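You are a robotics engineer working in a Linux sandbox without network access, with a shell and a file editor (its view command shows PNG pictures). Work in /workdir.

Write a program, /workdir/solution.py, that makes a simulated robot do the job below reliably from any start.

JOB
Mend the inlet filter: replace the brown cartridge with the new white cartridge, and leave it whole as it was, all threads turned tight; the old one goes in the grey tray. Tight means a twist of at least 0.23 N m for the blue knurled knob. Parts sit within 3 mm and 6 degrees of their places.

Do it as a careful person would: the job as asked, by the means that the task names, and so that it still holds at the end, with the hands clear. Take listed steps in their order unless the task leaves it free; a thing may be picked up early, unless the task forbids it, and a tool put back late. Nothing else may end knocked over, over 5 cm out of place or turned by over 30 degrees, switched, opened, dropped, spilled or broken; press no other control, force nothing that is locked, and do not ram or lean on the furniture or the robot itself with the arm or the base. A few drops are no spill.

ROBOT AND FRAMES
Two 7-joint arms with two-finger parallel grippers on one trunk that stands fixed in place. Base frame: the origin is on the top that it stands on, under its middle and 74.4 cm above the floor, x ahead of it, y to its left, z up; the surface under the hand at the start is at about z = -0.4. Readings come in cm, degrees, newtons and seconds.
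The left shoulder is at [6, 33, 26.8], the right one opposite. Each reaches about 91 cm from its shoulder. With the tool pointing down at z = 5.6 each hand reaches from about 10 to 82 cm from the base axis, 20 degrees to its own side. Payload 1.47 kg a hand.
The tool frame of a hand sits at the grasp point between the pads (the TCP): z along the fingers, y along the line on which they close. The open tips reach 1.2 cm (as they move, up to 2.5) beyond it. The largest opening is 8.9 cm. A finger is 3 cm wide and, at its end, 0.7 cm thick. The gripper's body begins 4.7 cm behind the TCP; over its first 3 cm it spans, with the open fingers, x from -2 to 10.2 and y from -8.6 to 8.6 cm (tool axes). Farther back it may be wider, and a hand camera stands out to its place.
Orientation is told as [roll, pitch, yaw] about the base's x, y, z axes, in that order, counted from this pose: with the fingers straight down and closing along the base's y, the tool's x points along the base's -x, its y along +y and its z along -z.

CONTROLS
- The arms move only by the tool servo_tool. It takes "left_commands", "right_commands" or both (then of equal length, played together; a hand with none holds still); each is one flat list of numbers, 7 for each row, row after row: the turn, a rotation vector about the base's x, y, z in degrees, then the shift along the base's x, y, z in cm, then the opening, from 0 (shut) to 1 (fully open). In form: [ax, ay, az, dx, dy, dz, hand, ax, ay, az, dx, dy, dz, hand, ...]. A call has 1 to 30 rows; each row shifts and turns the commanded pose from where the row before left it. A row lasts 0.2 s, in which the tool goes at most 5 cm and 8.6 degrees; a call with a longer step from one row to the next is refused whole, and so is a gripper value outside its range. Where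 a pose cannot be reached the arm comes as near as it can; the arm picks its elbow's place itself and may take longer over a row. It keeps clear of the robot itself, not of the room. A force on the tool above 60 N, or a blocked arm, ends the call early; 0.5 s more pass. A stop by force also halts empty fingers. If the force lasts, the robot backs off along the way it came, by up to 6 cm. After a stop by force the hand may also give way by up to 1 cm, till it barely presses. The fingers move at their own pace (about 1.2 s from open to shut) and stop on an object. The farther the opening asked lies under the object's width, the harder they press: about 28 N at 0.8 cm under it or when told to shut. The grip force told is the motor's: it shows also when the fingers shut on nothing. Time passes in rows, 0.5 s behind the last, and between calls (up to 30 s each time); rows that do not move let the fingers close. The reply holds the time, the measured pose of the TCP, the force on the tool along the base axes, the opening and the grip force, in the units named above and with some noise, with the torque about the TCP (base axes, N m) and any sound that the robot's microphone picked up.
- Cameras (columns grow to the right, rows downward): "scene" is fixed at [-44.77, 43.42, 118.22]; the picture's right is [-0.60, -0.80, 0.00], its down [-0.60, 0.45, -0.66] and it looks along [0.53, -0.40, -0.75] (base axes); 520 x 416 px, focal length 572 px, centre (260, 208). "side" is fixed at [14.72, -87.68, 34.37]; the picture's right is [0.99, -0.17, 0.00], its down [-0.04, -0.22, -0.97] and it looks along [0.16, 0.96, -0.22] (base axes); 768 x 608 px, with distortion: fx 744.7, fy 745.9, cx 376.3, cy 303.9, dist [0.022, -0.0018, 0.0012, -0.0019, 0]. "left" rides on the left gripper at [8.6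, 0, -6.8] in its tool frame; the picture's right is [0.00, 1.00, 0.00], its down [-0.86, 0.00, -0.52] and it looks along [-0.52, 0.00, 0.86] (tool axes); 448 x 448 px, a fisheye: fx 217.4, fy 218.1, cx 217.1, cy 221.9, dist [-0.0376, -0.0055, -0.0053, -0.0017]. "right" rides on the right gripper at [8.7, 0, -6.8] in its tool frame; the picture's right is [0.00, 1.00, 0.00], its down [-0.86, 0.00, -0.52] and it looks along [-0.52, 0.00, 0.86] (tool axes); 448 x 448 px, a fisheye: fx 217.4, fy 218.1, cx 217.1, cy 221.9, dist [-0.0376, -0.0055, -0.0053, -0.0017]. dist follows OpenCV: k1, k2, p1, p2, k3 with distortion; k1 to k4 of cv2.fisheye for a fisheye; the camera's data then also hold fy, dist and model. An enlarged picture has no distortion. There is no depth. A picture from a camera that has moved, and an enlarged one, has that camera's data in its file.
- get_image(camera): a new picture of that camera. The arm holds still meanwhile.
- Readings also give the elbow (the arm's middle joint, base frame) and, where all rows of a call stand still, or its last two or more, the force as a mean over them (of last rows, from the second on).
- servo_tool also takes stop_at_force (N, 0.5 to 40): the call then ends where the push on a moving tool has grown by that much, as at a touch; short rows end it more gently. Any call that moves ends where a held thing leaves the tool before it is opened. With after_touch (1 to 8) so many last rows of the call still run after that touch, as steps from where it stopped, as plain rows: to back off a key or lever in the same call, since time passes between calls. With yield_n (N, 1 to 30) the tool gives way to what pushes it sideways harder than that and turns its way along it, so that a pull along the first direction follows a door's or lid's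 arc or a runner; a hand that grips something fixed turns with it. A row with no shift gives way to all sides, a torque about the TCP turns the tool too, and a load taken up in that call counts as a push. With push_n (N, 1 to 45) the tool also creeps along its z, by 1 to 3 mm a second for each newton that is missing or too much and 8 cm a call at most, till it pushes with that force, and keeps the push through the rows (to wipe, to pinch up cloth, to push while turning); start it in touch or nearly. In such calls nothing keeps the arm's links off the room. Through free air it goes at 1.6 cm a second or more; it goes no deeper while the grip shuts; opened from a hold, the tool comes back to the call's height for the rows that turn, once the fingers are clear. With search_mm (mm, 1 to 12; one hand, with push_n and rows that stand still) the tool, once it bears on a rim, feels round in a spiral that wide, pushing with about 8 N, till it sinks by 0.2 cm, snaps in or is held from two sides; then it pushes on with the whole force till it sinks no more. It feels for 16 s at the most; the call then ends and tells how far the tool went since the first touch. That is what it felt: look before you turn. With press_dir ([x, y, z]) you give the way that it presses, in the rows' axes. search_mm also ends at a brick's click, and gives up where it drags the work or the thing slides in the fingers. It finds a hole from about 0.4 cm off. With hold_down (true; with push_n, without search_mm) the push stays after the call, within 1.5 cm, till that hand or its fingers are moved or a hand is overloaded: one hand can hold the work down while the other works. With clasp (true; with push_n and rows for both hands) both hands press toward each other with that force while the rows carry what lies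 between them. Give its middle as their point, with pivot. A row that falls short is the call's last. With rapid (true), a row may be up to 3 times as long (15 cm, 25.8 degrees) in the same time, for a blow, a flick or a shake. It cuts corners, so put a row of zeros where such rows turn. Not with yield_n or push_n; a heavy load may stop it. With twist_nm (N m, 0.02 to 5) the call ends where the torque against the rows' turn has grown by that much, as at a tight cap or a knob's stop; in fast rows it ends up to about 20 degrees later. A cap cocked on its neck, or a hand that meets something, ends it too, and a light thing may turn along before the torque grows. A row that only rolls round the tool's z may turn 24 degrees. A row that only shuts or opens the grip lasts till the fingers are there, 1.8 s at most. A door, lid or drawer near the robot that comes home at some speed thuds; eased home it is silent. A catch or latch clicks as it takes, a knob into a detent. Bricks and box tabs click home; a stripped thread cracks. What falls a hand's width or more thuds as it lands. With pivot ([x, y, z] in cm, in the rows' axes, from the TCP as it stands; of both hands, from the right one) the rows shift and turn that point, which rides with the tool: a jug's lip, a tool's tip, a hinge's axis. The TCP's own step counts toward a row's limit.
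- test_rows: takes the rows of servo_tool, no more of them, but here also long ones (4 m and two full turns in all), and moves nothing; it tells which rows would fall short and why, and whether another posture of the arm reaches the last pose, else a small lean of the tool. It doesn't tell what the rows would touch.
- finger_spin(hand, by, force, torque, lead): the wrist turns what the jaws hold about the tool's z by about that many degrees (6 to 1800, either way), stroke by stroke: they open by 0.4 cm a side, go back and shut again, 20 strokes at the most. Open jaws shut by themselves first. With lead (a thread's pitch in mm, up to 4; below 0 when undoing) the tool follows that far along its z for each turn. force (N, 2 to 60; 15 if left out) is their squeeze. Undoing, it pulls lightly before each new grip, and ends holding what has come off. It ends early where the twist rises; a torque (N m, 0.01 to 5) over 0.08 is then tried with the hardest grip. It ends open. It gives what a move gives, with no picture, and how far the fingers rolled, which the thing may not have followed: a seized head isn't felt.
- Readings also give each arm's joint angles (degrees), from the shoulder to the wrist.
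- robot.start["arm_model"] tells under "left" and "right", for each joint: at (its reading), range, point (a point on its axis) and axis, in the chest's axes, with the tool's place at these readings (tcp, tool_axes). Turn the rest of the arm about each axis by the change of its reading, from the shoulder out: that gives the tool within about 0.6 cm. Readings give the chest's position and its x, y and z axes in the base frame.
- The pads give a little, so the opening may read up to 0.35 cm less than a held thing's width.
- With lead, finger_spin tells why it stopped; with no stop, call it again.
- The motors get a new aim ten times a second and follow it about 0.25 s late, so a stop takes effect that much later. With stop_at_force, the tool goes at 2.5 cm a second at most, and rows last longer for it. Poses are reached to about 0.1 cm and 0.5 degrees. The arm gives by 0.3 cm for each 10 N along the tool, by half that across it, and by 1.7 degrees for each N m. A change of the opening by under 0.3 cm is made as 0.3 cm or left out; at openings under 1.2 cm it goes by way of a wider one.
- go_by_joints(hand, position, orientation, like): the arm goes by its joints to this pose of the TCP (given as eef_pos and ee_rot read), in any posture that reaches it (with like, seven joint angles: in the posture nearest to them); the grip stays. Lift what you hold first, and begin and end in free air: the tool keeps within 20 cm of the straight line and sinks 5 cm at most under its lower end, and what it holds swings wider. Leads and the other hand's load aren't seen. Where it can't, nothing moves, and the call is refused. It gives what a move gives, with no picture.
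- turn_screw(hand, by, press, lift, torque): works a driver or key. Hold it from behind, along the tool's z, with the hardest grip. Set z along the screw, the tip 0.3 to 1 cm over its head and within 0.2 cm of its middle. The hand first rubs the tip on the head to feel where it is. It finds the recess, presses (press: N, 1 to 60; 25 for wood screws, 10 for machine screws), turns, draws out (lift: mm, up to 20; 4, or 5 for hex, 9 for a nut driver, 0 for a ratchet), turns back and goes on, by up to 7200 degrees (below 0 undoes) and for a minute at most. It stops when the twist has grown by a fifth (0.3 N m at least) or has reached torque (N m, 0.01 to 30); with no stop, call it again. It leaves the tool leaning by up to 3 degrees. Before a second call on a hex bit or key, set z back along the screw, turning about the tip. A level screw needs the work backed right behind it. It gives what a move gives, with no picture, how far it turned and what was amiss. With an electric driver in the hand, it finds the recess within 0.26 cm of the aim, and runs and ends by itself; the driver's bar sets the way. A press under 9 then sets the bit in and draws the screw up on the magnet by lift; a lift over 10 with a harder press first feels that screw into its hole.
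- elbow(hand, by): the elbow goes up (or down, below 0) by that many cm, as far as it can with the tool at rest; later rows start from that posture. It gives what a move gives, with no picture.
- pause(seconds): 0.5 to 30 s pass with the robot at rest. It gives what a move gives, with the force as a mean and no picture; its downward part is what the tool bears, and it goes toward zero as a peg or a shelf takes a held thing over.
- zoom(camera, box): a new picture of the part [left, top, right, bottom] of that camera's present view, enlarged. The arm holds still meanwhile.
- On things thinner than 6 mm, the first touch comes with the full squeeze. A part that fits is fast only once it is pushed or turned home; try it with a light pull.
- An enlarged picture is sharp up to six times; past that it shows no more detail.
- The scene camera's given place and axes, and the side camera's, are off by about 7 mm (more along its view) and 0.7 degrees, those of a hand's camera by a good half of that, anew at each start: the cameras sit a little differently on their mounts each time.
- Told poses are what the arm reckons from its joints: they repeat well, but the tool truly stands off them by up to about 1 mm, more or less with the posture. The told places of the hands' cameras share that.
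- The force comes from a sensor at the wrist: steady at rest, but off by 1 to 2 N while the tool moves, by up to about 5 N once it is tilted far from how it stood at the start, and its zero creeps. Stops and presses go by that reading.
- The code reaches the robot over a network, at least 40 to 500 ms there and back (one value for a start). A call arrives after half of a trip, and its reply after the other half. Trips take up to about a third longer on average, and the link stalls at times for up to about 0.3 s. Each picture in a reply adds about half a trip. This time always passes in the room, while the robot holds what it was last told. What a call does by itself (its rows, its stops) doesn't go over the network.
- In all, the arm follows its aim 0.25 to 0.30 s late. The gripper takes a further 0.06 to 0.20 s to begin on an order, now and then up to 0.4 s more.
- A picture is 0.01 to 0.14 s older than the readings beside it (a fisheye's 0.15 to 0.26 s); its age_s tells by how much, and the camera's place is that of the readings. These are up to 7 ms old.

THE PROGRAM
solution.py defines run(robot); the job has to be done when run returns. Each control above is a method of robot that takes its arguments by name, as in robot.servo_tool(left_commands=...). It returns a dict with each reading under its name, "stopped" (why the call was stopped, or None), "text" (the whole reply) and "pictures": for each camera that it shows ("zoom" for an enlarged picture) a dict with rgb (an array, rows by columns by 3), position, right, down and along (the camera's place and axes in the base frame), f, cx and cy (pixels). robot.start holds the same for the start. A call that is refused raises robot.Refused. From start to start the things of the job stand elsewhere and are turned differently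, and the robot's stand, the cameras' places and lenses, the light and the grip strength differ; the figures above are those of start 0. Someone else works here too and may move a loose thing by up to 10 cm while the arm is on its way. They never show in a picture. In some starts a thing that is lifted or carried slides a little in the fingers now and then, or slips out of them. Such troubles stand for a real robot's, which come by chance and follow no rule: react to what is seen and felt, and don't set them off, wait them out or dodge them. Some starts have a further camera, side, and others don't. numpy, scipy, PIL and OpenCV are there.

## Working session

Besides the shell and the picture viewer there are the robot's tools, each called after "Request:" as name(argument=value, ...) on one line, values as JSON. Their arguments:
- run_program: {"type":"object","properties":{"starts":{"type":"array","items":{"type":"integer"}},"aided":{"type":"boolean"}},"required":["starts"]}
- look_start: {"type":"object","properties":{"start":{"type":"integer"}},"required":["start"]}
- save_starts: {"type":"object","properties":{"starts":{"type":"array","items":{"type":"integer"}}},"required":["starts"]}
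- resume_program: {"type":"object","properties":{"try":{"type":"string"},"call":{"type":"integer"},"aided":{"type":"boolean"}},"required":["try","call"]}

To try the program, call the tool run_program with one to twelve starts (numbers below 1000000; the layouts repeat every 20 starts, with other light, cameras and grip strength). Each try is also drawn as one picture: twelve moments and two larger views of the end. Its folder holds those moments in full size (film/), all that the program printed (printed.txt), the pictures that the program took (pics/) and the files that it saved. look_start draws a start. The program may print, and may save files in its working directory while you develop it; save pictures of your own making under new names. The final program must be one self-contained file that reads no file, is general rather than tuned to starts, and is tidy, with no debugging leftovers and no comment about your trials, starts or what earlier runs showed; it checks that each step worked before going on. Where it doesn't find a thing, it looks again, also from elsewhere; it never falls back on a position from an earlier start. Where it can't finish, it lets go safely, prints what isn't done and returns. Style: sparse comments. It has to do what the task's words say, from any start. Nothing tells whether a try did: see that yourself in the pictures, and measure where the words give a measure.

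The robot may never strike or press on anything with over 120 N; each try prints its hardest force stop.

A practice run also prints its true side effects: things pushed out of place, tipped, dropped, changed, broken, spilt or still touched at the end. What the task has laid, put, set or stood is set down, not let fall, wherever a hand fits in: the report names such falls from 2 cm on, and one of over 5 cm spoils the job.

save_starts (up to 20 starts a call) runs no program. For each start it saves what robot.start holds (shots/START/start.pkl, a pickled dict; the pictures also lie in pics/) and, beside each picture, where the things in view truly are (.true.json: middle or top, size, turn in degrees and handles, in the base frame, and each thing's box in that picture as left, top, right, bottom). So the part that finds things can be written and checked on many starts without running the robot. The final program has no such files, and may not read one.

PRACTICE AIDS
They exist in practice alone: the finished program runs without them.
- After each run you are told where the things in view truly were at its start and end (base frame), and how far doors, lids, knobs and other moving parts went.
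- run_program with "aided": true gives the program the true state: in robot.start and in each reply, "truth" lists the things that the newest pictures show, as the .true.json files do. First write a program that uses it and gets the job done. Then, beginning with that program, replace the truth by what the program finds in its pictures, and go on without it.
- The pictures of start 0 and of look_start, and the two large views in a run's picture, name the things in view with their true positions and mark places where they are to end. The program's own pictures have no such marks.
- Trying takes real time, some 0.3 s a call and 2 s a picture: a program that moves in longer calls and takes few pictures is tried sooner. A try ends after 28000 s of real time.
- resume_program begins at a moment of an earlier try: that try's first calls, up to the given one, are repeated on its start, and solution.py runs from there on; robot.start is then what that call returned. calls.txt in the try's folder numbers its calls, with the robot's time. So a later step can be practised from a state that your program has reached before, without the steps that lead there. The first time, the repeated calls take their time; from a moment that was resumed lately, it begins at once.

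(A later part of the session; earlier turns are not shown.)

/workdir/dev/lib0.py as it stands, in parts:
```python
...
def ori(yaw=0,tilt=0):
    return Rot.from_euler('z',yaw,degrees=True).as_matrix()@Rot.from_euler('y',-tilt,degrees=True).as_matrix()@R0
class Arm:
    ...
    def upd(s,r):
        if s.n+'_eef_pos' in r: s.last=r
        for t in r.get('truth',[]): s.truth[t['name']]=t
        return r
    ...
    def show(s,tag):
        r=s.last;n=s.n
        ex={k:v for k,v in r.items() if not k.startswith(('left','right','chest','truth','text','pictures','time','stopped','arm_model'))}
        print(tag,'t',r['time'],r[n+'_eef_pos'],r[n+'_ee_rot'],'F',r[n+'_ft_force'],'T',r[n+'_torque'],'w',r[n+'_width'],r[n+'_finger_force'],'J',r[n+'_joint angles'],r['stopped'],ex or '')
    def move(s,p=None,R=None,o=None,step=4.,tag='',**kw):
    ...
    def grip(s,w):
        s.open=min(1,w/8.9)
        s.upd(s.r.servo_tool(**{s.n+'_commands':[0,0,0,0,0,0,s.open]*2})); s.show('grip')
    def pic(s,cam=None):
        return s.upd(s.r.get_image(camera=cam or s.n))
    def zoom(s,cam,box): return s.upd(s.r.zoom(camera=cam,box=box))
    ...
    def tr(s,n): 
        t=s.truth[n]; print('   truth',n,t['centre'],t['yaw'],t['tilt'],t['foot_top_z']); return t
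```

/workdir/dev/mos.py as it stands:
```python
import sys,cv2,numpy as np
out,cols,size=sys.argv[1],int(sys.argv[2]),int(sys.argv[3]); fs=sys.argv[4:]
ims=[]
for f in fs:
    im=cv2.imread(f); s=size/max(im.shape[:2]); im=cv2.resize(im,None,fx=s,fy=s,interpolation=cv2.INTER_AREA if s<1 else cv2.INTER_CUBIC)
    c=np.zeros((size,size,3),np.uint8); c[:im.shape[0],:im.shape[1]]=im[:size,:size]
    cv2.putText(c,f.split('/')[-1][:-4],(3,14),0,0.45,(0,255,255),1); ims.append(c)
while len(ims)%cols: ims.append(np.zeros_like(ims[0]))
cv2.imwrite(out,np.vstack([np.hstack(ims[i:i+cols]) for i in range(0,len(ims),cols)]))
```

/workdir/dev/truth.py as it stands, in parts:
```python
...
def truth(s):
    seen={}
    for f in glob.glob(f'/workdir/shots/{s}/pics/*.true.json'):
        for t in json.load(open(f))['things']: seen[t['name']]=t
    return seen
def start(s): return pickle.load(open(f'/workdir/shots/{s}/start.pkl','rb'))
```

View /workdir/dev/m.png

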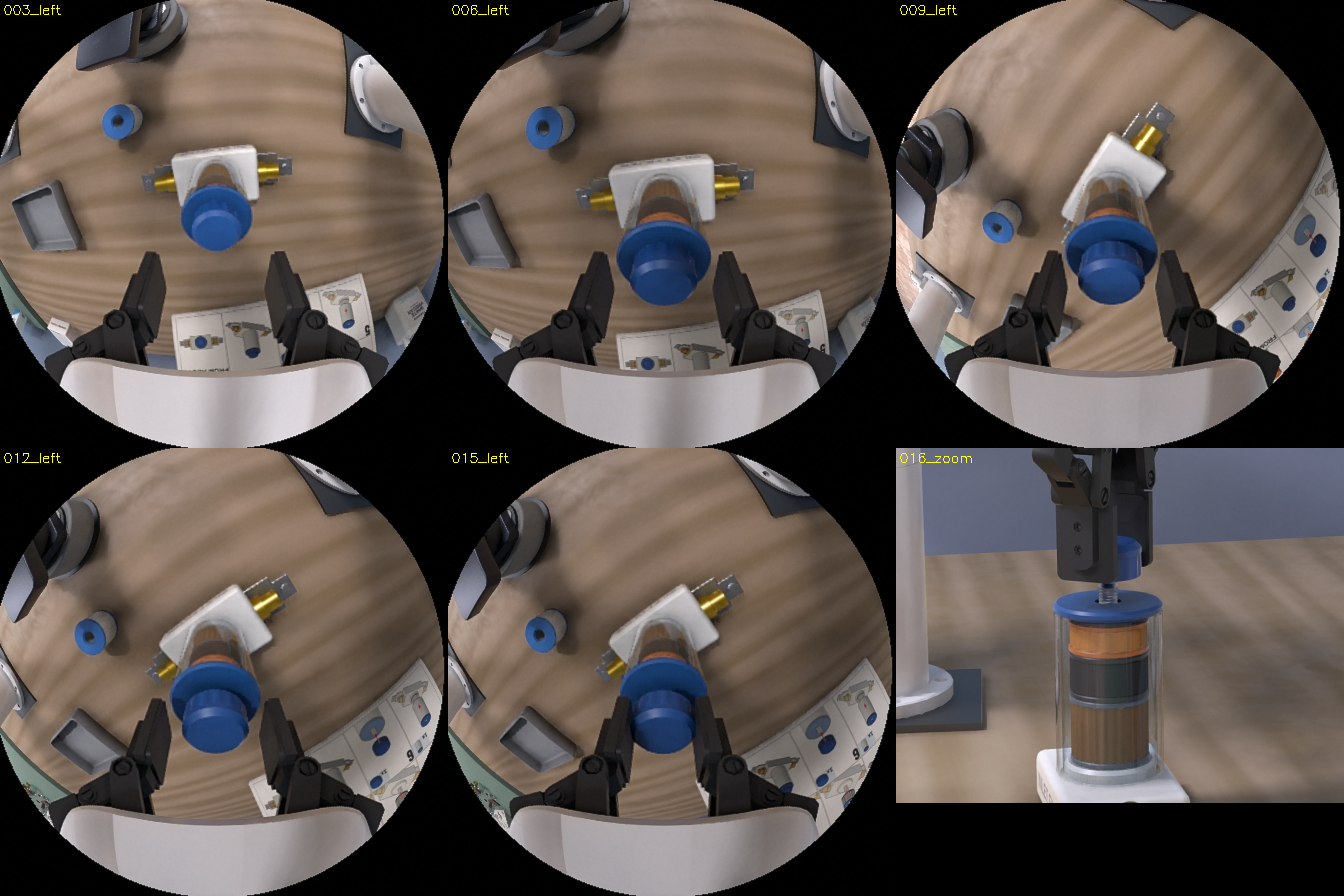

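```bash
cd /workdir; cat dev/lib0.py > solution.py; cat >> solution.py <<'E'
def run(robot):
    L=Arm(robot,'left')
    k=L.tr('blue knurled knob'); x,y,_=k['centre']; z0=L.truth['white cartridge']['foot_top_z'][0]
    top=k['foot_top_z'][1]
    L.move([x,y,32],ori()); L.move([x,y,top+6],o=5/8.9)
    L.move([x,y,top+0.9],ori(-40),step=1.5)
    def rows(rs,tag,**kw):
        L.upd(robot.servo_tool(left_commands=[float(v) for r in rs for v in r],**kw)); L.show(tag)
    sh,op=2.7/8.9,4.8/8.9
    for i in range(16):
        L.grip(2.7)
        n=7; a=160/n
        if i==0:
            for j in range(4): rows([[0,0,5,0,0,0,sh]],'slow')
            rows([[0,0,20,0,0,0.15*20/360,sh]]*7,'turn')
        else:
            rows([[0,0,a,0,0,0.15*a/360,sh]]*n,'turn')
        p=L.p
        rows([[0,0,0,0,0,0.12,sh]]+[[0,0,0,0,0,0,sh]]*2,'pull')
        if L.last['left_ft_force'][2]>-1.0:
            rows([[0,0,0,0,0,0.12,sh]]+[[0,0,0,0,0,0,sh]]*2,'pull2')
            if L.last['left_ft_force'][2]>-1.0: break
        L.move(p)
        L.grip(4.8)
        rows([[0,0,-a,0,0,0,op]]*n,'back')
        if i%3==0: L.pic(); L.tr('blue knurled knob')
    L.move(L.p+[0,0,3]); L.move(R=ori(40));L.move(R=ori(0)); L.pic(); L.tr('blue knurled knob')
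    L.zoom('side',[265,255,335,325])
E
```

```text
(no output)
```

Request:
run_program(starts=[0], aided=true)

```text
start 0: the program ran to its end; ended at 152 s after 92 calls; force stops 0; side effects: wf knob is still touched; picture: runs/004_start0/film.png
truly, at the start (base frame, cm): white cartridge middle [13.1, -2.1, 1.4], turned -14.0 degrees; black carbon ring middle [20.9, 8.9, 7.9], turned -83.0 degrees; orange softener ring middle [20.9, 8.9, 9.9], turned -83.0 degrees; clear filter bowl middle [20.9, 8.9, 7.0], turned -83.0 degrees; blue knurled knob middle [20.9, 8.9, 12.6], turned 143.0 degrees; brown cartridge middle [20.9, 8.9, 4.9], turned -83.0 degrees; scrap top [26.7, -22.6, 0.0], turned -83.0 degrees; leaflet middle [55.5, 21.9, 12.8], turned -76.0 degrees; grey tray middle [26.7, -22.6, 1.1], turned -83.0 degrees
truly, at the end (base frame, cm): white cartridge middle [13.1, -2.1, 1.4], turned -14.0 degrees; black carbon ring middle [20.9, 8.9, 7.9], turned -83.0 degrees; orange softener ring middle [20.9, 8.9, 9.9], turned -83.0 degrees; clear filter bowl middle [20.9, 8.9, 7.0], turned -83.0 degrees; blue knurled knob middle [20.9, 8.9, 16.8], turned -52.0 degrees; brown cartridge middle [20.9, 8.9, 4.9], turned -83.0 degrees; scrap top [26.7, -22.6, 0.0], turned -83.0 degrees; grey tray middle [26.7, -22.6, 1.1], turned -83.0 degrees; leaflet middle [55.5, 21.9, 12.8], turned -76.0 degrees
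.8, 16.9, 57.4, -15.7] None 
grip t 125.5 [20.9, 8.95, 16.42] [-0.3, 0.0, 120.2] F [0.2, 0.3, 0.2] T [-0.04, 0.02, -0.01] w 4.85 0.1 J [33.2, -37.0, 24.7, 157.7, 17.0, 57.7, -15.6] None 
back t 127.7 [20.9, 8.96, 16.41] [-0.1, -0.1, -40.2] F [0.3, 0.0, 0.3] T [-0.02, 0.04, -0.02] w 4.85 0.0 J [66.9, -34.3, -8.7, 158.3, -5.8, 55.8, -157.1] None 
grip t 130.0 [20.93, 8.98, 16.4] [0.1, 0.0, -40.1] F [0.2, 0.6, 0.1] T [-0.05, 0.0, -0.01] w 3.28 16.5 J [66.8, -34.2, -8.5, 158.2, -5.9, 55.9, -157.0] None 
turn t 132.4 [20.98, 8.94, 16.47] [0.0, 0.0, 120.1] F [2.6, -2.4, 0.3] T [0.0, -0.03, -0.03] w 3.28 16.2 J [33.3, -36.8, 24.3, 157.6, 16.9, 57.8, -15.9] None 
pull t 133.8 [20.97, 8.95, 16.47] [-0.1, 0.2, 120.1] F [3.4, -2.6, -2.3] T [-0.1, -0.08, -0.03] w 3.28 16.1 J [33.4, -36.9, 24.3, 157.7, 17.0, 57.7, -15.9] None 
move  t 134.8 [20.98, 8.94, 16.47] [0.0, 0.0, 120.1] F [0.6, -1.2, -1.5] T [-0.07, -0.09, -0.01] w 3.28 15.8 J [33.3, -36.8, 24.3, 157.6, 16.9, 57.8, -15.9] None 
grip t 136.3 [20.97, 8.94, 16.59] [0.0, 0.0, 120.1] F [0.0, 0.1, -0.2] T [-0.02, 0.0, 0.0] w 4.79 0.1 J [33.3, -36.8, 24.2, 157.5, 16.8, 58.0, -15.9] None 
back t 138.5 [20.91, 8.95, 16.68] [-0.1, 0.0, -40.4] F [0.2, 0.1, -0.1] T [-0.03, 0.02, -0.01] w 4.79 0.0 J [67.0, -34.4, -8.7, 157.9, -5.8, 56.4, -157.4] None 
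grip t 140.3 [20.93, 8.98, 16.6] [0.0, 0.1, -40.1] F [2.3, 2.7, 0.1] T [-0.02, -0.04, -0.02] w 3.16 17.9 J [66.9, -34.3, -8.6, 157.9, -5.8, 56.2, -157.1] None 
turn t 142.5 [20.93, 8.9, 16.66] [-0.2, -0.1, 120.2] F [-0.1, 0.8, 0.5] T [-0.12, -0.04, -0.01] w 3.16 17.8 J [33.3, -36.8, 24.4, 157.3, 16.7, 58.3, -15.5] None 
pull t 143.9 [20.93, 8.91, 16.76] [-0.1, -0.2, 120.0] F [0.0, 0.1, 0.2] T [-0.03, -0.01, -0.01] w 3.13 17.5 J [33.4, -36.9, 24.2, 157.1, 16.6, 58.5, -15.7] None 
pull2 t 145.3 [20.94, 8.91, 16.96] [-0.1, -0.2, 120.0] F [0.0, -0.2, 0.0] T [0.02, -0.01, -0.01] w 3.13 17.9 J [33.4, -37.1, 24.1, 156.9, 16.5, 58.9, -15.7] None 
move  t 146.3 [20.89, 8.97, 19.95] [-0.1, -0.1, 120.0] F [-0.3, 0.6, -0.3] T [-0.09, -0.05, -0.01] w 3.13 17.6 J [33.3, -39.6, 22.5, 153.4, 15.5, 64.9, -15.7] None 
move  t 149.2 [20.92, 8.97, 19.92] [-0.1, 0.1, 40.0] F [0.0, 0.6, 0.3] T [-0.1, -0.01, -0.01] w 3.13 17.4 J [51.5, -37.0, 6.1, 154.1, 4.2, 62.7, -85.6] None 
move  t 151.2 [20.91, 8.98, 19.92] [0.0, 0.0, 0.3] F [0.0, 0.2, 0.1] T [-0.04, -0.01, 0.0] w 3.13 17.4 J [60.2, -36.8, -1.8, 154.1, -1.3, 62.7, -120.4] None 
   truth blue knurled knob [20.9, 8.9, 16.8] -52.0 0 [15.9, 17.7]
```

```bash
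cd /workdir; cut -c1-105 runs/004_start0/printed.txt | awk 'NR<28 || (NR>60 && NR<80)';  python3 dev/mos.py dev/m.png 2 600 $(ls runs/004_start0/pics/*.png | tail -2)
```

```text
   truth blue knurled knob [20.9, 8.9, 12.6] 143.0 0 [11.7, 13.5]
move  t 1.9 [20.91, 8.87, 32.01] [0.0, -0.1, 0.0] F [0.2, 0.4, 0.0] T [-0.06, 0.03, 0.0] w 8.87 0.0 J [54
move  t 3.4 [20.87, 8.87, 19.48] [0.1, 0.0, 0.0] F [0.4, 0.2, 0.4] T [-0.03, 0.06, 0.0] w 5.0 0.0 J [54.5
move  t 5.4 [20.89, 8.95, 14.41] [0.0, -0.1, -39.9] F [0.4, -0.1, 0.4] T [0.0, 0.05, 0.0] w 5.0 0.0 J [62
grip t 7.2 [20.91, 9.0, 14.38] [0.1, 0.0, -40.0] F [1.6, 1.7, 0.6] T [0.01, 0.0, 0.01] w 3.6 22.6 J [62.8
slow t 8.1 [20.91, 9.0, 14.38] [0.1, 0.0, -35.2] F [1.0, 0.9, 0.4] T [-0.03, 0.05, -0.02] w 3.6 22.7 J [6
slow t 9.1 [20.9, 9.0, 14.38] [0.1, -0.1, -30.2] F [-0.5, -0.4, 0.5] T [0.02, 0.01, -0.01] w 3.6 22.0 J [
slow t 10.2 [20.9, 8.99, 14.38] [0.1, -0.1, -25.2] F [0.4, 0.3, 0.1] T [-0.05, 0.05, -0.02] w 3.6 23.2 J 
slow t 11.2 [20.9, 8.99, 14.39] [0.1, -0.1, -19.8] F [-0.5, -0.2, 0.4] T [0.0, -0.02, -0.02] w 3.6 22.9 J
turn t 13.3 [20.97, 8.93, 14.43] [0.1, 0.1, 120.3] F [3.7, -2.8, 0.2] T [0.03, 0.11, -0.03] w 3.6 22.8 J 
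pull t 14.7 [20.98, 8.94, 14.43] [0.2, 0.2, 120.3] F [5.0, -3.3, -3.3] T [-0.13, 0.21, 0.03] w 3.6 22.9 J
move  t 15.7 [20.98, 8.94, 14.43] [0.3, 0.2, 120.3] F [4.7, -3.3, -3.4] T [-0.19, 0.26, 0.03] w 3.6 22.4 
grip t 18.1 [20.98, 8.94, 14.43] [0.4, 0.2, 120.5] F [-0.1, 0.2, 0.0] T [-0.02, -0.03, 0.0] w 4.79 0.0 J 
back t 20.3 [20.97, 8.95, 14.55] [-0.2, 0.0, -40.2] F [0.4, 0.2, 0.1] T [-0.03, 0.06, 0.0] w 4.79 0.0 J [
   truth blue knurled knob [20.9, 8.9, 12.7] -57.0 0 [11.8, 13.6]
grip t 22.9 [20.96, 8.95, 14.56] [-0.2, 0.0, -39.9] F [0.3, 0.1, 0.4] T [-0.03, 0.05, -0.03] w 3.55 26.8 
turn t 25.1 [20.96, 8.98, 14.62] [-0.3, -0.1, 120.1] F [-0.5, 1.0, 0.7] T [-0.05, -0.01, -0.03] w 3.55 27
pull t 26.4 [20.96, 8.98, 14.63] [-0.3, -0.1, 120.0] F [0.7, -0.4, -2.8] T [-0.1, 0.04, -0.02] w 3.55 27.
move  t 27.5 [20.96, 8.98, 14.63] [-0.3, -0.1, 120.0] F [0.5, 0.0, -3.0] T [-0.11, 0.04, -0.02] w 3.55 27
grip t 28.9 [20.94, 8.97, 14.74] [-0.3, -0.1, 120.0] F [0.1, 0.3, 0.2] T [-0.05, 0.01, -0.01] w 4.85 0.1 
back t 31.4 [20.91, 8.97, 14.73] [-0.3, 0.0, -40.5] F [0.4, -0.1, 0.2] T [0.02, 0.06, 0.0] w 4.85 0.1 J [
grip t 33.7 [20.93, 8.98, 14.75] [-0.2, 0.0, -40.2] F [0.5, 0.2, 0.5] T [-0.01, 0.05, -0.01] w 3.55 27.6 
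turn t 35.9 [20.97, 8.95, 14.78] [-0.2, 0.0, 120.5] F [3.1, -1.5, 0.0] T [-0.03, 0.03, -0.03] w 3.55 27.5
pull t 37.2 [20.97, 8.95, 14.78] [-0.2, 0.1, 120.5] F [4.6, -3.4, -3.0] T [-0.01, 0.23, 0.02] w 3.55 27.9
move  t 38.2 [20.97, 8.95, 14.78] [-0.1, 0.1, 120.5] F [4.7, -3.2, -3.1] T [-0.1, 0.19, 0.02] w 3.55 27.3
grip t 40.2 [20.97, 8.95, 14.77] [0.0, 0.1, 120.7] F [0.1, 0.5, 0.0] T [-0.08, 0.01, 0.0] w 4.76 0.1 J [3
back t 42.5 [20.9, 8.99, 14.88] [-0.1, 0.2, -40.0] F [0.2, 0.4, -0.1] T [-0.05, 0.02, -0.01] w 4.76 0.1 J
turn t 100.2 [20.95, 8.93, 15.89] [-0.2, 0.0, 120.3] F [0.9, -0.5, -0.1] T [-0.02, -0.04, 0.01] w 3.6 22.
pull t 101.5 [20.95, 8.94, 15.89] [-0.2, 0.0, 119.8] F [1.0, -1.7, -5.5] T [-0.02, -0.02, 0.02] w 3.6 28.
move  t 102.5 [20.95, 8.93, 15.89] [-0.2, 0.0, 119.9] F [0.6, -1.0, -5.9] T [-0.05, -0.03, 0.03] w 3.6 27
grip t 104.5 [20.96, 8.93, 15.89] [-0.2, 0.0, 119.8] F [0.3, 0.4, 0.3] T [-0.07, 0.04, 0.0] w 4.76 0.1 J 
back t 106.7 [20.88, 8.98, 16.02] [-0.2, 0.0, -40.3] F [0.0, 0.5, -0.1] T [-0.08, -0.01, 0.0] w 4.76 0.1 
grip t 108.5 [20.91, 9.02, 16.04] [-0.1, 0.0, -40.1] F [1.7, 2.2, 0.7] T [-0.01, -0.02, 0.02] w 3.55 22.9
turn t 110.7 [20.98, 8.91, 16.11] [-0.3, 0.1, 120.5] F [4.4, -1.6, 0.1] T [-0.05, 0.01, -0.04] w 3.55 23.
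pull t 112.1 [20.97, 8.91, 16.11] [-0.3, 0.2, 120.5] F [4.4, -2.4, -2.3] T [-0.14, -0.09, -0.04] w 3.55 2
move  t 113.1 [20.97, 8.91, 16.11] [-0.3, 0.3, 120.5] F [4.4, -2.4, -2.3] T [-0.13, -0.09, -0.04] w 3.55 
grip t 115.0 [20.97, 8.91, 16.1] [-0.3, 0.3, 120.7] F [-0.1, 0.5, 0.3] T [-0.07, -0.03, 0.0] w 4.76 0.0 J
back t 117.2 [20.91, 8.94, 16.22] [-0.2, 0.0, -40.4] F [0.1, 0.6, 0.1] T [-0.1, 0.01, 0.0] w 4.76 0.2 J [
   truth blue knurled knob [20.9, 8.9, 13.3] -53.0 0 [12.4, 14.2]
grip t 119.4 [20.93, 8.96, 16.24] [-0.1, 0.0, -40.1] F [2.4, 3.2, 0.9] T [-0.02, -0.01, 0.0] w 3.49 20.6 
turn t 121.5 [20.94, 8.94, 16.32] [-0.3, 0.0, 120.3] F [0.7, 0.6, 0.6] T [-0.02, 0.0, -0.01] w 3.43 20.7 
pull t 122.9 [20.95, 8.94, 16.32] [-0.3, 0.0, 120.2] F [0.7, -0.6, -2.5] T [-0.06, 0.0, 0.03] w 3.43 21.4
move  t 123.9 [20.95, 8.94, 16.33] [-0.3, 0.0, 120.2] F [0.3, -0.3, -2.6] T [-0.05, -0.02, 0.02] w 3.49 2
grip t 125.5 [20.9, 8.95, 16.42] [-0.3, 0.0, 120.2] F [0.2, 0.3, 0.2] T [-0.04, 0.02, -0.01] w 4.85 0.1 J
back t 127.7 [20.9, 8.96, 16.41] [-0.1, -0.1, -40.2] F [0.3, 0.0, 0.3] T [-0.02, 0.04, -0.02] w 4.85 0.0 
grip t 130.0 [20.93, 8.98, 16.4] [0.1, 0.0, -40.1] F [0.2, 0.6, 0.1] T [-0.05, 0.0, -0.01] w 3.28 16.5 J 
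```

View /workdir/dev/m.png

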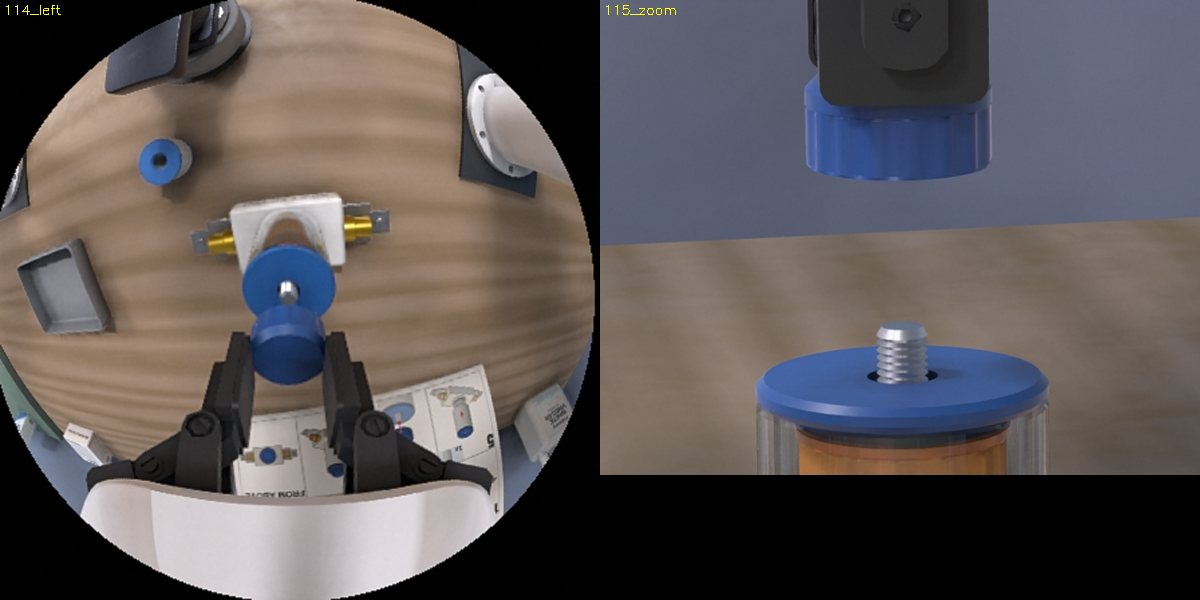

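```bash
cd /workdir; cat > dev/lib0.py <<'E'
import numpy as np, cv2
from scipy.spatial.transform import Rotation as Rot
R0=np.diag([-1.,1,-1])
def ori(yaw=0,tilt=0):
    return Rot.from_euler('z',yaw,degrees=True).as_matrix()@Rot.from_euler('y',-tilt,degrees=True).as_matrix()@R0
class Arm:
    def __init__(s,robot,name,o=None):
        s.r=robot; s.n=name; s.last=robot.start; s.open=min(1,robot.start[name+'_width']/8.87) if o is None else o/8.9; s.truth={}
        s.upd(robot.start); s.sync()
    def sync(s): s.cp=s.p; s.cR=s.R
    def upd(s,r):
        if s.n+'_eef_pos' in r: s.last=r
        for t in r.get('truth',[]): s.truth[t['name']]=t
        return r
    @property
    def p(s): return np.array(s.last[s.n+'_eef_pos'])
    @property
    def F(s): return np.array(s.last.get(s.n+'_mean force',s.last[s.n+'_ft_force']))
    @property
    def R(s): return Rot.from_euler('xyz',s.last[s.n+'_ee_rot'],degrees=True).as_matrix()@R0
    def show(s,tag):
        r=s.last;n=s.n
        ex={k:v for k,v in r.items() if not k.startswith(('left','right','chest','truth','text','pictures','time','stopped','arm_model'))}
        print(tag,'t',r['time'],r[n+'_eef_pos'],r[n+'_ee_rot'],'F',s.F,'T',r[n+'_torque'],'w',r[n+'_width'],r[n+'_finger_force'],r['stopped'] or '',ex or '')
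    def rows(s,rs,tag='',**kw):
        r=s.upd(s.r.servo_tool(**{s.n+'_commands':[float(v) for q in rs for v in (*q[:6],min(1,q[6]/8.9))]},**kw))
        s.open=min(1,rs[-1][6]/8.9)
        if r['stopped'] or 'push_n' in kw or 'yield_n' in kw: s.sync()
        else:
            for q in rs:
                s.cp=s.cp+q[3:6]; s.cR=Rot.from_rotvec(q[:3],degrees=True).as_matrix()@s.cR
        if tag is not None: s.show(tag)
        return r
    def move(s,p=None,R=None,w=None,step=4.,tag='',**kw):
        p=s.cp if p is None else np.array(p,float); R=s.cR if R is None else R
        if w is None: w=s.open*8.9
        d=p-s.cp; a=Rot.from_matrix(R@s.cR.T).as_rotvec(degrees=True)
        n=int(max(1,np.ceil(np.linalg.norm(d)/step),np.ceil(np.linalg.norm(a)/8)))
        row=[*(a/n),*(d/n),w]
        while n>0:
            k=min(n,30); n-=k
            r=s.rows([row]*k,None,**kw)
            if r['stopped']: break
        s.show('move '+tag); return r
    def grip(s,w): s.rows([[0,0,0,0,0,0,w]]*3,'grip')
    def pic(s,cam=None):
        return s.upd(s.r.get_image(camera=cam or s.n))
    def zoom(s,cam,box): return s.upd(s.r.zoom(camera=cam,box=box))
    def spin(s,**kw):
        r=s.upd(s.r.finger_spin(hand=s.n,**kw)); s.sync(); s.show('spin %s'%kw); return r
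    def tr(s,n): 
        t=s.truth[n]; print('   truth',n,t['centre'],t['yaw'],t['tilt'],t['foot_top_z']); return t
def Z(dz=0,a=0,w=0): return [0,0,a,0,0,dz,w]
def unscrew(L):
    sh,op=2.7,4.8; a=160/7
    pre=[]
    for i in range(20):
        L.rows(pre+[Z(w=sh)]+[Z(0.15*a/360,a,sh)]*7+[Z(0.15,0,sh)]+[Z(w=sh)]*2,'stroke')
        if L.F[2]>-1.5: return
        pre=[Z(-0.15,0,sh),Z(w=op)]+[Z(0,-a,op)]*7
E
cat dev/lib0.py > solution.py; cat >> solution.py <<'E'
def run(robot):
    L=Arm(robot,'left')
    k=L.tr('blue knurled knob'); x,y,_=k['centre']; z0=L.truth['white cartridge']['foot_top_z'][0]
    top=k['foot_top_z'][1]
    L.move([x,y,32],ori()); L.move([x,y,top+6],w=5)
    L.move([x,y,top+0.9],ori(-40),step=1.5)
    unscrew(L)
    L.move(L.cp+[0,0,3]); L.move(R=ori(60)); L.move(R=ori(0)); L.pic(); L.tr('blue knurled knob')
    def park(xy,h,d,name):
        L.move([*xy,L.cp[2]]); L.move([*xy,z0+h+1.5]); L.move([*xy,z0+h-1],step=0.25,stop_at_force=3,tag='touch'); L.grip(d+1.5); L.pic(); L.tr(name)
        L.move([*xy,z0+h+5]); L.pic(); L.move([*xy,z0+20]);
    def take(h,d,lift):
        L.move([x,y,L.cp[2]],w=d+1.5); L.pic(); L.move([x,y,z0+h+3]); L.pic(); L.move([x,y,z0+h],step=0.5,stop_at_force=4); L.pic(); L.grip(d-0.9); L.pic()
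        L.move([x,y,z0+lift],step=1); L.pic()
    park((32,-2),2.7,3.6,'blue knurled knob')
    take(11.3,5.7,11.3+12); park((22,25),8.5,5.7,'clear filter bowl')
    take(12.1,4.2,12.1+5.5); park((33,8),2.6,4.2,'orange softener ring')
    take(9.8,4.2,9.8+8); park((33,18),2.7,4.2,'black carbon ring')
    L.move([x,y,L.cp[2]],w=5.7); L.pic()
    L.zoom('side',[255,280,355,420])
    L.move([x,y,z0+10]); L.move([x,y,z0+6],step=0.25,stop_at_force=3,tag='palm'); L.pic()
    L.zoom('side',[255,280,355,420])
E
```

```text
(no output)
```

Request:
run_program(starts=[0], aided=true)

```text
start 0: the program ran to its end; ended at 94 s after 78 calls; force stops 10, the hardest at 82 N; side effects: wf knob is still touched; picture: runs/005_start0/film.png
truly, at the start (base frame, cm): white cartridge middle [13.1, -2.1, 1.4], turned -14.0 degrees; black carbon ring middle [20.9, 8.9, 7.9], turned -83.0 degrees; orange softener ring middle [20.9, 8.9, 9.9], turned -83.0 degrees; clear filter bowl middle [20.9, 8.9, 7.0], turned -83.0 degrees; blue knurled knob middle [20.9, 8.9, 12.6], turned 143.0 degrees; brown cartridge middle [20.9, 8.9, 4.9], turned -83.0 degrees; scrap top [26.7, -22.6, 0.0], turned -83.0 degrees; leaflet middle [55.5, 21.9, 12.8], turned -76.0 degrees; grey tray middle [26.7, -22.6, 1.1], turned -83.0 degrees
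truly, at the end (base frame, cm): white cartridge middle [13.1, -2.1, 1.4], turned -14.0 degrees; black carbon ring middle [20.9, 8.9, 7.9], turned -83.0 degrees; orange softener ring middle [20.9, 8.9, 9.9], turned -83.0 degrees; clear filter bowl middle [20.9, 8.9, 7.0], turned -80.0 degrees; blue knurled knob middle [20.9, 8.9, 12.7], turned 11.0 degrees; brown cartridge middle [20.9, 8.9, 4.9], turned -83.0 degrees; scrap top [26.7, -22.6, 0.0], turned -83.0 degrees; grey tray middle [26.7, -22.6, 1.1], turned -83.0 degrees; leaflet middle [55.5, 21.9, 12.8], turned -76.0 degrees
 far': '9, the hardest at 82 N'}
move  t 72.4 [20.89, 9.09, 13.28] [2.0, 4.1, -3.7] F [-0.4  0.3  0. ] T [-0.05, -0.07, -0.01] w 6.65 0.0 stopped in row 2 (left hand): the force on the tool changed by as much as was asked; the commanded pose now lies on the row's line, as far along as the tool got {'stops so far': '9, the hardest at 82 N'}
grip t 74.5 [20.88, 8.94, 13.33] [1.5, 4.2, -3.8] F [ 0.48 -0.25  0.33] T [-0.06, -0.04, 0.0] w 5.53 28.3  {'stops so far': '9, the hardest at 82 N'}
move  t 76.5 [20.9, 8.68, 14.2] [0.2, 3.6, -4.1] F [-1.6 -3.7 10.1] T [-0.88, 0.03, -0.17] w 4.08 22.6 stopped in row 5 (left hand): the force on the tool passed its limit at 79 N (the readings are from after the stop); the commanded pose is now the measured one {'stops so far': '10, the hardest at 82 N'}
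move  t 78.5 [32.88, 18.45, 13.46] [1.8, 4.3, -3.6] F [-0.1  0.3  0.1] T [-0.04, -0.02, 0.0] w 3.28 0.1  {'stops so far': '10, the hardest at 82 N'}
move  t 79.9 [32.84, 18.51, 3.07] [1.8, 4.4, -3.7] F [0.4 0.  0.5] T [-0.01, 0.03, 0.0] w 3.28 0.1  {'stops so far': '10, the hardest at 82 N'}
move touch t 81.8 [32.85, 18.43, 2.21] [1.7, 4.3, -3.7] F [-0.3 -0.2  1.2] T [0.0, -0.01, -0.01] w 3.28 0.2 stopped in row 6 (left hand): the force on the tool changed by as much as was asked; the commanded pose now lies on the row's line, as far along as the tool got {'stops so far': '10, the hardest at 82 N'}
grip t 83.8 [32.85, 18.43, 2.21] [1.8, 4.3, -3.7] F [ 0.1  -0.24  0.39] T [0.02, -0.03, 0.0] w 5.68 0.1  {'stops so far': '10, the hardest at 82 N'}
   truth black carbon ring [20.9, 8.9, 7.9] -83.0 0 [6.7, 9.1]
move  t 85.3 [32.91, 18.07, 7.36] [1.7, 4.2, -3.7] F [0.1 0.  0.3] T [0.0, 0.01, -0.01] w 5.68 0.0  {'stops so far': '10, the hardest at 82 N'}
move  t 87.3 [32.99, 18.07, 19.61] [1.7, 4.1, -3.7] F [ 0.3  0.2 -0.1] T [-0.04, 0.03, 0.0] w 5.68 0.1  {'stops so far': '10, the hardest at 82 N'}
move  t 89.0 [20.86, 8.91, 19.61] [1.8, 4.2, -3.7] F [0.4 0.  0.5] T [0.0, 0.05, 0.0] w 5.68 0.1  {'stops so far': '10, the hardest at 82 N'}
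move  t 91.1 [20.83, 8.89, 9.65] [1.9, 4.3, -3.7] F [0.2 0.3 0.3] T [-0.05, 0.02, 0.0] w 5.68 0.0  {'stops so far': '10, the hardest at 82 N'}
move palm t 92.7 [20.87, 8.89, 9.08] [1.7, 4.2, -3.7] F [0.1 0.3 0.7] T [-0.06, 0.0, 0.0] w 5.68 0.0 stopped in row 4 (left hand): the force on the tool changed by as much as was asked; the commanded pose now lies on the row's line, as far along as the tool got {'stops so far': '10, the hardest at 82 N'}
```

```bash
cd /workdir; cut -c1-170 runs/005_start0/printed.txt | head -12; grep -E "^(pull|turn)" runs/004_start0/printed.txt | cut -c1-100
```

```text
   truth blue knurled knob [20.9, 8.9, 12.6] 143.0 0 [11.7, 13.5]
move  t 1.9 [20.92, 8.93, 32.02] [0.0, -0.1, 0.0] F [0.1 0.4 0.1] T [-0.05, 0.01, 0.0] w 8.87 0.0  
move  t 3.6 [20.9, 8.87, 19.44] [0.1, 0.0, 0.0] F [0.1 0.3 0.2] T [-0.04, 0.0, 0.0] w 5.0 0.0  
move  t 5.4 [20.88, 8.88, 14.4] [0.2, -0.2, -40.1] F [0.4 0.  0.2] T [-0.01, 0.06, 0.0] w 5.0 0.0  
stroke t 8.9 [20.96, 8.98, 14.48] [0.2, -0.2, 120.2] F [ 4.41  1.75 -3.28] T [-0.08, 0.22, 0.03] w 3.6 22.8  
stroke t 15.6 [20.93, 8.99, 14.55] [-0.1, 0.0, 120.4] F [ 2.81  2.25 -0.16] T [-0.04, 0.01, -0.02] w 3.55 27.6  
move  t 16.7 [20.88, 9.1, 14.75] [0.3, -0.3, 120.7] F [0.5 1.2 2.4] T [0.04, 0.03, 0.02] w 3.52 27.2 stopped in row 1 (left hand): the force on the tool passed its limit 
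move  t 19.1 [21.03, 9.13, 14.74] [0.1, -0.1, 60.2] F [ 7.6 -4.4 -4.9] T [0.44, 0.23, 0.0] w 3.52 27.4  {'stops so far': '1, the hardest at 80 N'}
move  t 21.4 [21.1, 8.97, 14.71] [0.0, -0.3, 0.1] F [6.8 2.9 1.3] T [-0.24, -0.05, 0.02] w 3.52 27.9  {'stops so far': '1, the hardest at 80 N'}
   truth blue knurled knob [20.9, 8.9, 12.7] -14.0 0 [11.8, 13.6]
move  t 23.1 [24.21, 7.0, 14.59] [2.4, 0.2, -0.5] F [ 28.6  -8.2 -15.1] T [-0.16, -0.56, -0.38] w 2.57 0.0 stopped in row 3 (left hand): the force on the tool passed its 
move  t 24.3 [24.42, 6.94, 14.03] [4.0, 1.0, -0.3] F [0.  0.2 0.8] T [-0.02, 0.03, 0.0] w 2.64 0.0 stopped in row 2 (left hand): the held thing left the tool; the command
turn t 13.3 [20.97, 8.93, 14.43] [0.1, 0.1, 120.3] F [3.7, -2.8, 0.2] T [0.03, 0.11, -0.03] w 3.6 22
pull t 14.7 [20.98, 8.94, 14.43] [0.2, 0.2, 120.3] F [5.0, -3.3, -3.3] T [-0.13, 0.21, 0.03] w 3.6 2
turn t 25.1 [20.96, 8.98, 14.62] [-0.3, -0.1, 120.1] F [-0.5, 1.0, 0.7] T [-0.05, -0.01, -0.03] w 3.
pull t 26.4 [20.96, 8.98, 14.63] [-0.3, -0.1, 120.0] F [0.7, -0.4, -2.8] T [-0.1, 0.04, -0.02] w 3.5
turn t 35.9 [20.97, 8.95, 14.78] [-0.2, 0.0, 120.5] F [3.1, -1.5, 0.0] T [-0.03, 0.03, -0.03] w 3.55
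pull t 37.2 [20.97, 8.95, 14.78] [-0.2, 0.1, 120.5] F [4.6, -3.4, -3.0] T [-0.01, 0.23, 0.02] w 3.55
turn t 46.3 [20.96, 8.94, 14.96] [-0.2, 0.1, 120.2] F [3.7, -2.4, 0.0] T [-0.11, -0.14, -0.02] w 3.5
pull t 47.7 [20.96, 8.93, 14.96] [-0.3, 0.1, 120.3] F [3.8, -4.0, -2.5] T [0.01, -0.24, -0.03] w 3.5
turn t 57.6 [20.97, 8.91, 15.22] [-0.3, 0.2, 120.5] F [3.9, -1.6, 0.1] T [-0.03, -0.05, -0.02] w 3.5
pull t 59.0 [20.97, 8.91, 15.21] [-0.2, 0.3, 120.6] F [3.9, -2.7, -2.6] T [-0.1, 0.01, 0.01] w 3.55 
turn t 68.1 [20.94, 8.96, 15.38] [-0.1, 0.1, 120.3] F [3.8, -1.3, 0.0] T [0.01, 0.09, -0.03] w 3.6 2
pull t 69.5 [20.94, 8.97, 15.38] [0.0, 0.2, 120.3] F [3.6, -2.7, -3.0] T [-0.09, 0.08, -0.03] w 3.6 
turn t 78.6 [20.92, 8.96, 15.58] [-0.3, 0.1, 120.2] F [0.3, 0.5, 0.5] T [-0.01, -0.05, -0.03] w 3.6 
pull t 80.0 [20.92, 8.96, 15.59] [-0.3, 0.1, 120.1] F [0.4, -0.9, -2.8] T [0.01, -0.03, 0.02] w 3.6 
turn t 89.5 [20.96, 8.93, 15.72] [-0.4, 0.1, 120.1] F [3.3, -0.8, -0.1] T [-0.1, -0.05, -0.03] w 3.6
pull t 90.9 [20.96, 8.93, 15.73] [-0.5, 0.2, 120.1] F [4.2, -2.0, -2.5] T [-0.13, -0.05, 0.0] w 3.6 
turn t 100.2 [20.95, 8.93, 15.89] [-0.2, 0.0, 120.3] F [0.9, -0.5, -0.1] T [-0.02, -0.04, 0.01] w 3.
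pull t 101.5 [20.95, 8.94, 15.89] [-0.2, 0.0, 119.8] F [1.0, -1.7, -5.5] T [-0.02, -0.02, 0.02] w 3.
turn t 110.7 [20.98, 8.91, 16.11] [-0.3, 0.1, 120.5] F [4.4, -1.6, 0.1] T [-0.05, 0.01, -0.04] w 3.5
pull t 112.1 [20.97, 8.91, 16.11] [-0.3, 0.2, 120.5] F [4.4, -2.4, -2.3] T [-0.14, -0.09, -0.04] w 3
turn t 121.5 [20.94, 8.94, 16.32] [-0.3, 0.0, 120.3] F [0.7, 0.6, 0.6] T [-0.02, 0.0, -0.01] w 3.43 
pull t 122.9 [20.95, 8.94, 16.32] [-0.3, 0.0, 120.2] F [0.7, -0.6, -2.5] T [-0.06, 0.0, 0.03] w 3.43
turn t 132.4 [20.98, 8.94, 16.47] [0.0, 0.0, 120.1] F [2.6, -2.4, 0.3] T [0.0, -0.03, -0.03] w 3.28 
pull t 133.8 [20.97, 8.95, 16.47] [-0.1, 0.2, 120.1] F [3.4, -2.6, -2.3] T [-0.1, -0.08, -0.03] w 3.
turn t 142.5 [20.93, 8.9, 16.66] [-0.2, -0.1, 120.2] F [-0.1, 0.8, 0.5] T [-0.12, -0.04, -0.01] w 3.
pull t 143.9 [20.93, 8.91, 16.76] [-0.1, -0.2, 120.0] F [0.0, 0.1, 0.2] T [-0.03, -0.01, -0.01] w 3.
pull2 t 145.3 [20.94, 8.91, 16.96] [-0.1, -0.2, 120.0] F [0.0, -0.2, 0.0] T [0.02, -0.01, -0.01] w 3
```

```bash
cd /workdir; python3 - <<'E'
s=open('dev/lib0.py').read()
s=s[:s.index('def unscrew')]
s=s.replace("        if tag is not None: s.show(tag)\n","        if tag is not None: s.show(tag)\n        if r['stopped'] and 'stop_at_force' not in kw and 'twist_nm' not in kw and 'push_n' not in kw: s.show('ABORT'); raise SystemError(r['stopped'])\n")
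s=s.replace("r['stopped'] or '',ex","(r['stopped'] or '').replace('the force on the tool changed by as much as was asked; the commanded pose now lies on the row\\'s line, as far along as the tool got','TOUCH'),ex")
s+='''def unscrew(L):
    sh,op=2.7,4.8; a=160/7
    pre=[]
    for i in range(20):
        L.rows(pre+[Z(w=sh)]+[Z(0.15*a/360,a,sh)]*7,'stroke')
        p=L.cp.copy()
        r=L.rows([Z(0.1,0,sh)]*8,'pull',stop_at_force=4)
        if not r['stopped']: return
        pre=[[0,0,0,*(p-L.cp),sh],Z(w=op)]+[Z(0,-a,op)]*7
'''
open('dev/lib0.py','w').write(s)
t=open('solution.py').read(); t=t[t.index('def run('):]
open('solution.py','w').write(s+t)
E
```

```text
(no output)
```

Request:
run_program(starts=[0], aided=true)

```text
start 0: the program ran to its end; ended at 184 s after 102 calls; force stops 0; side effects: none; picture: runs/006_start0/film.png
truly, at the start (base frame, cm): white cartridge middle [13.1, -2.1, 1.4], turned -14.0 degrees; black carbon ring middle [20.9, 8.9, 7.9], turned -83.0 degrees; orange softener ring middle [20.9, 8.9, 9.9], turned -83.0 degrees; clear filter bowl middle [20.9, 8.9, 7.0], turned -83.0 degrees; blue knurled knob middle [20.9, 8.9, 12.6], turned 143.0 degrees; brown cartridge middle [20.9, 8.9, 4.9], turned -83.0 degrees; scrap top [26.7, -22.6, 0.0], turned -83.0 degrees; leaflet middle [55.5, 21.9, 12.8], turned -76.0 degrees; grey tray middle [26.7, -22.6, 1.1], turned -83.0 degrees
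truly, at the end (base frame, cm): white cartridge middle [13.1, -2.1, 1.4], turned -14.0 degrees; black carbon ring middle [33.1, 18.0, 0.8], turned -83.0 degrees; orange softener ring middle [33.1, 8.0, 0.4], turned -83.0 degrees; clear filter bowl middle [22.1, 24.9, 4.2], turned -83.0 degrees; blue knurled knob middle [31.8, -2.2, 0.5], turned -64.0 degrees; brown cartridge middle [20.9, 8.9, 4.9], turned -83.0 degrees; scrap top [26.7, -22.6, 0.0], turned -83.0 degrees; grey tray middle [26.7, -22.6, 1.1], turned -83.0 degrees; leaflet middle [55.5, 21.9, 12.8], turned -76.0 degrees
.55 0.36] T [-0.1, -0.02, 0.0] w 4.17 28.1  
move  t 143.8 [20.85, 8.94, 17.22] [0.0, 0.1, -0.1] F [0.1 0.5 0.2] T [-0.08, 0.0, -0.01] w 4.17 27.6  
move  t 145.8 [33.03, 8.02, 17.19] [0.0, 0.1, 0.0] F [-0.1  0.5 -0.1] T [-0.08, -0.01, 0.0] w 4.17 27.0  
move  t 147.4 [32.97, 8.06, 3.76] [0.0, 0.2, 0.0] F [0.2 0.4 0.1] T [-0.06, 0.03, -0.01] w 4.17 27.0  
move touch t 149.8 [32.93, 8.04, 2.21] [0.0, 0.2, -0.1] F [-0.4  0.   0.6] T [0.02, -0.06, 0.0] w 4.17 27.3 stopped in row 8 (left hand): TOUCH 
grip t 151.6 [32.94, 8.03, 2.21] [0.0, 0.2, -0.1] F [-0.31 -0.11  0.16] T [0.02, -0.07, 0.0] w 5.64 0.1  
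   truth orange softener ring [33.1, 8.0, 0.4] -83.0 0 [-0.4, 1.3]
move  t 153.1 [33.0, 8.05, 7.22] [0.0, 0.1, 0.0] F [0.  0.  0.2] T [-0.01, -0.01, 0.0] w 5.64 0.0  
move  t 155.0 [33.03, 8.05, 19.63] [-0.1, 0.0, -0.1] F [-0.2  0.1  0.1] T [-0.03, -0.04, -0.01] w 5.64 0.1  
move  t 156.6 [20.92, 8.94, 19.62] [0.0, 0.0, -0.1] F [ 0.4  0.2 -0.2] T [-0.04, 0.05, -0.01] w 5.64 0.0  
move  t 158.2 [20.91, 8.88, 12.39] [0.1, 0.2, 0.0] F [0.3 0.7 0.4] T [-0.12, 0.05, 0.0] w 5.68 0.0  
move  t 160.7 [20.95, 8.89, 9.41] [0.0, 0.2, -0.1] F [0.1 0.1 0.2] T [-0.03, 0.02, 0.0] w 5.64 0.1  
grip t 163.0 [20.95, 8.89, 9.43] [0.0, 0.1, -0.1] F [0.06 0.11 0.37] T [-0.01, 0.01, 0.0] w 4.17 23.0  
move  t 166.1 [20.95, 8.91, 17.42] [0.0, 0.1, -0.1] F [0.1 0.2 0. ] T [-0.04, 0.01, -0.01] w 4.17 22.9  
move  t 167.9 [33.09, 18.06, 17.4] [0.0, 0.1, -0.1] F [ 0.2  0.2 -0.3] T [-0.04, 0.02, 0.0] w 4.17 23.0  
move  t 169.6 [33.02, 18.06, 3.8] [0.0, 0.2, -0.1] F [ 0.6  0.4 -0.1] T [-0.06, 0.08, 0.0] w 4.17 21.9  
move touch t 172.0 [33.05, 17.99, 2.31] [0.0, 0.2, -0.1] F [-0.3  0.2  0.7] T [-0.04, -0.03, -0.01] w 4.17 22.4 stopped in row 9 (left hand): TOUCH 
grip t 173.8 [33.06, 17.98, 2.31] [0.0, 0.2, -0.1] F [-0.32  0.16  0.2 ] T [-0.02, -0.05, -0.01] w 5.68 0.1  
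   truth black carbon ring [33.1, 18.0, 0.8] -83.0 0 [-0.4, 2.0]
move  t 175.3 [33.03, 18.07, 7.32] [-0.1, 0.1, -0.1] F [-0.1  0.   0.2] T [0.0, -0.02, 0.0] w 5.68 0.1  
move  t 177.2 [32.95, 18.07, 19.6] [0.0, 0.1, -0.1] F [-0.4  0.7 -0.2] T [-0.11, -0.06, -0.01] w 5.68 0.0  
move  t 178.8 [20.87, 8.9, 19.62] [0.1, 0.0, 0.0] F [ 0.9  0.4 -0.2] T [-0.07, 0.12, -0.01] w 5.68 0.1  
move  t 181.0 [20.9, 9.01, 9.59] [0.1, 0.2, -0.1] F [0.  0.1 0.1] T [-0.02, 0.0, 0.0] w 5.68 0.0  
move palm t 183.5 [20.86, 8.92, 8.01] [0.0, 0.2, -0.1] F [-0.3  1.   1. ] T [-0.06, -0.03, 0.01] w 5.68 0.0 stopped in row 9 (left hand): TOUCH
```

```bash
cd /workdir; cut -c1-140 runs/006_start0/printed.txt | sed -n '24,36p'; python3 dev/mos.py dev/m.png 6 320 $(ls runs/006_start0/pics/*left.png | grep -v 000_| head -30);  python3 dev/mos.py dev/m2.png 2 768 $(ls runs/006_start0/pics/*zoom.png)
```

```text
pull t 72.0 [20.95, 8.94, 15.1] [-0.4, -0.8, 120.2] F [2.7 2.8 0.1] T [-0.06, 0.0, 0.0] w 3.6 27.4 stopped in row 4 (left hand): TOUCH 
stroke t 77.4 [20.93, 8.96, 15.16] [-0.4, -1.0, 120.2] F [3.4 4.1 1.1] T [0.02, -0.07, -0.03] w 3.55 27.2  
pull t 78.8 [20.93, 8.96, 15.16] [-0.4, -1.0, 120.2] F [2.4 2.7 0.5] T [-0.03, 0.0, -0.02] w 3.55 27.4 stopped in row 4 (left hand): TOUCH 
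stroke t 84.0 [20.93, 8.95, 15.21] [-0.3, -1.0, 120.4] F [8.1 7.1 0.9] T [-0.02, 0.35, 0.01] w 3.55 27.1  
pull t 85.0 [20.94, 8.95, 15.21] [-0.3, -1.0, 120.3] F [2.3 2.5 0.4] T [-0.09, 0.01, -0.02] w 3.55 27.6 stopped in row 1 (left hand): TOUCH 
stroke t 90.2 [20.91, 8.92, 15.25] [-0.7, -1.1, 120.0] F [5.8 7.2 1.8] T [0.02, -0.06, -0.01] w 3.6 23.8  
pull t 92.6 [20.69, 8.68, 16.05] [-0.3, -0.8, 120.0] F [ 0.   0.5 -0.1] T [-0.08, 0.0, -0.01] w 3.6 23.4  
move  t 93.6 [20.71, 8.72, 19.08] [-0.3, -0.8, 120.0] F [0.1 0.3 0.2] T [-0.05, 0.0, -0.01] w 3.6 24.0  
move  t 95.9 [20.72, 8.68, 19.03] [0.1, 0.1, 59.8] F [-0.4  0.6 -0.3] T [-0.1, -0.06, 0.0] w 3.6 24.2  
move  t 98.3 [20.75, 8.7, 19.07] [0.0, 0.1, 0.0] F [ 0.1 -0.1  0.1] T [0.01, 0.01, 0.0] w 3.6 23.8  
   truth blue knurled knob [20.7, 8.7, 17.2] -64.0 1 [16.3, 18.2]
move  t 100.4 [31.89, -2.24, 19.02] [0.0, 0.1, 0.0] F [0.1 0.1 0. ] T [-0.03, 0.02, 0.0] w 3.6 23.7  
move  t 102.0 [31.87, -2.2, 3.85] [0.0, 0.1, -0.1] F [0.3 0.2 0.3] T [-0.03, 0.03, 0.0] w 3.6 23.9  
```

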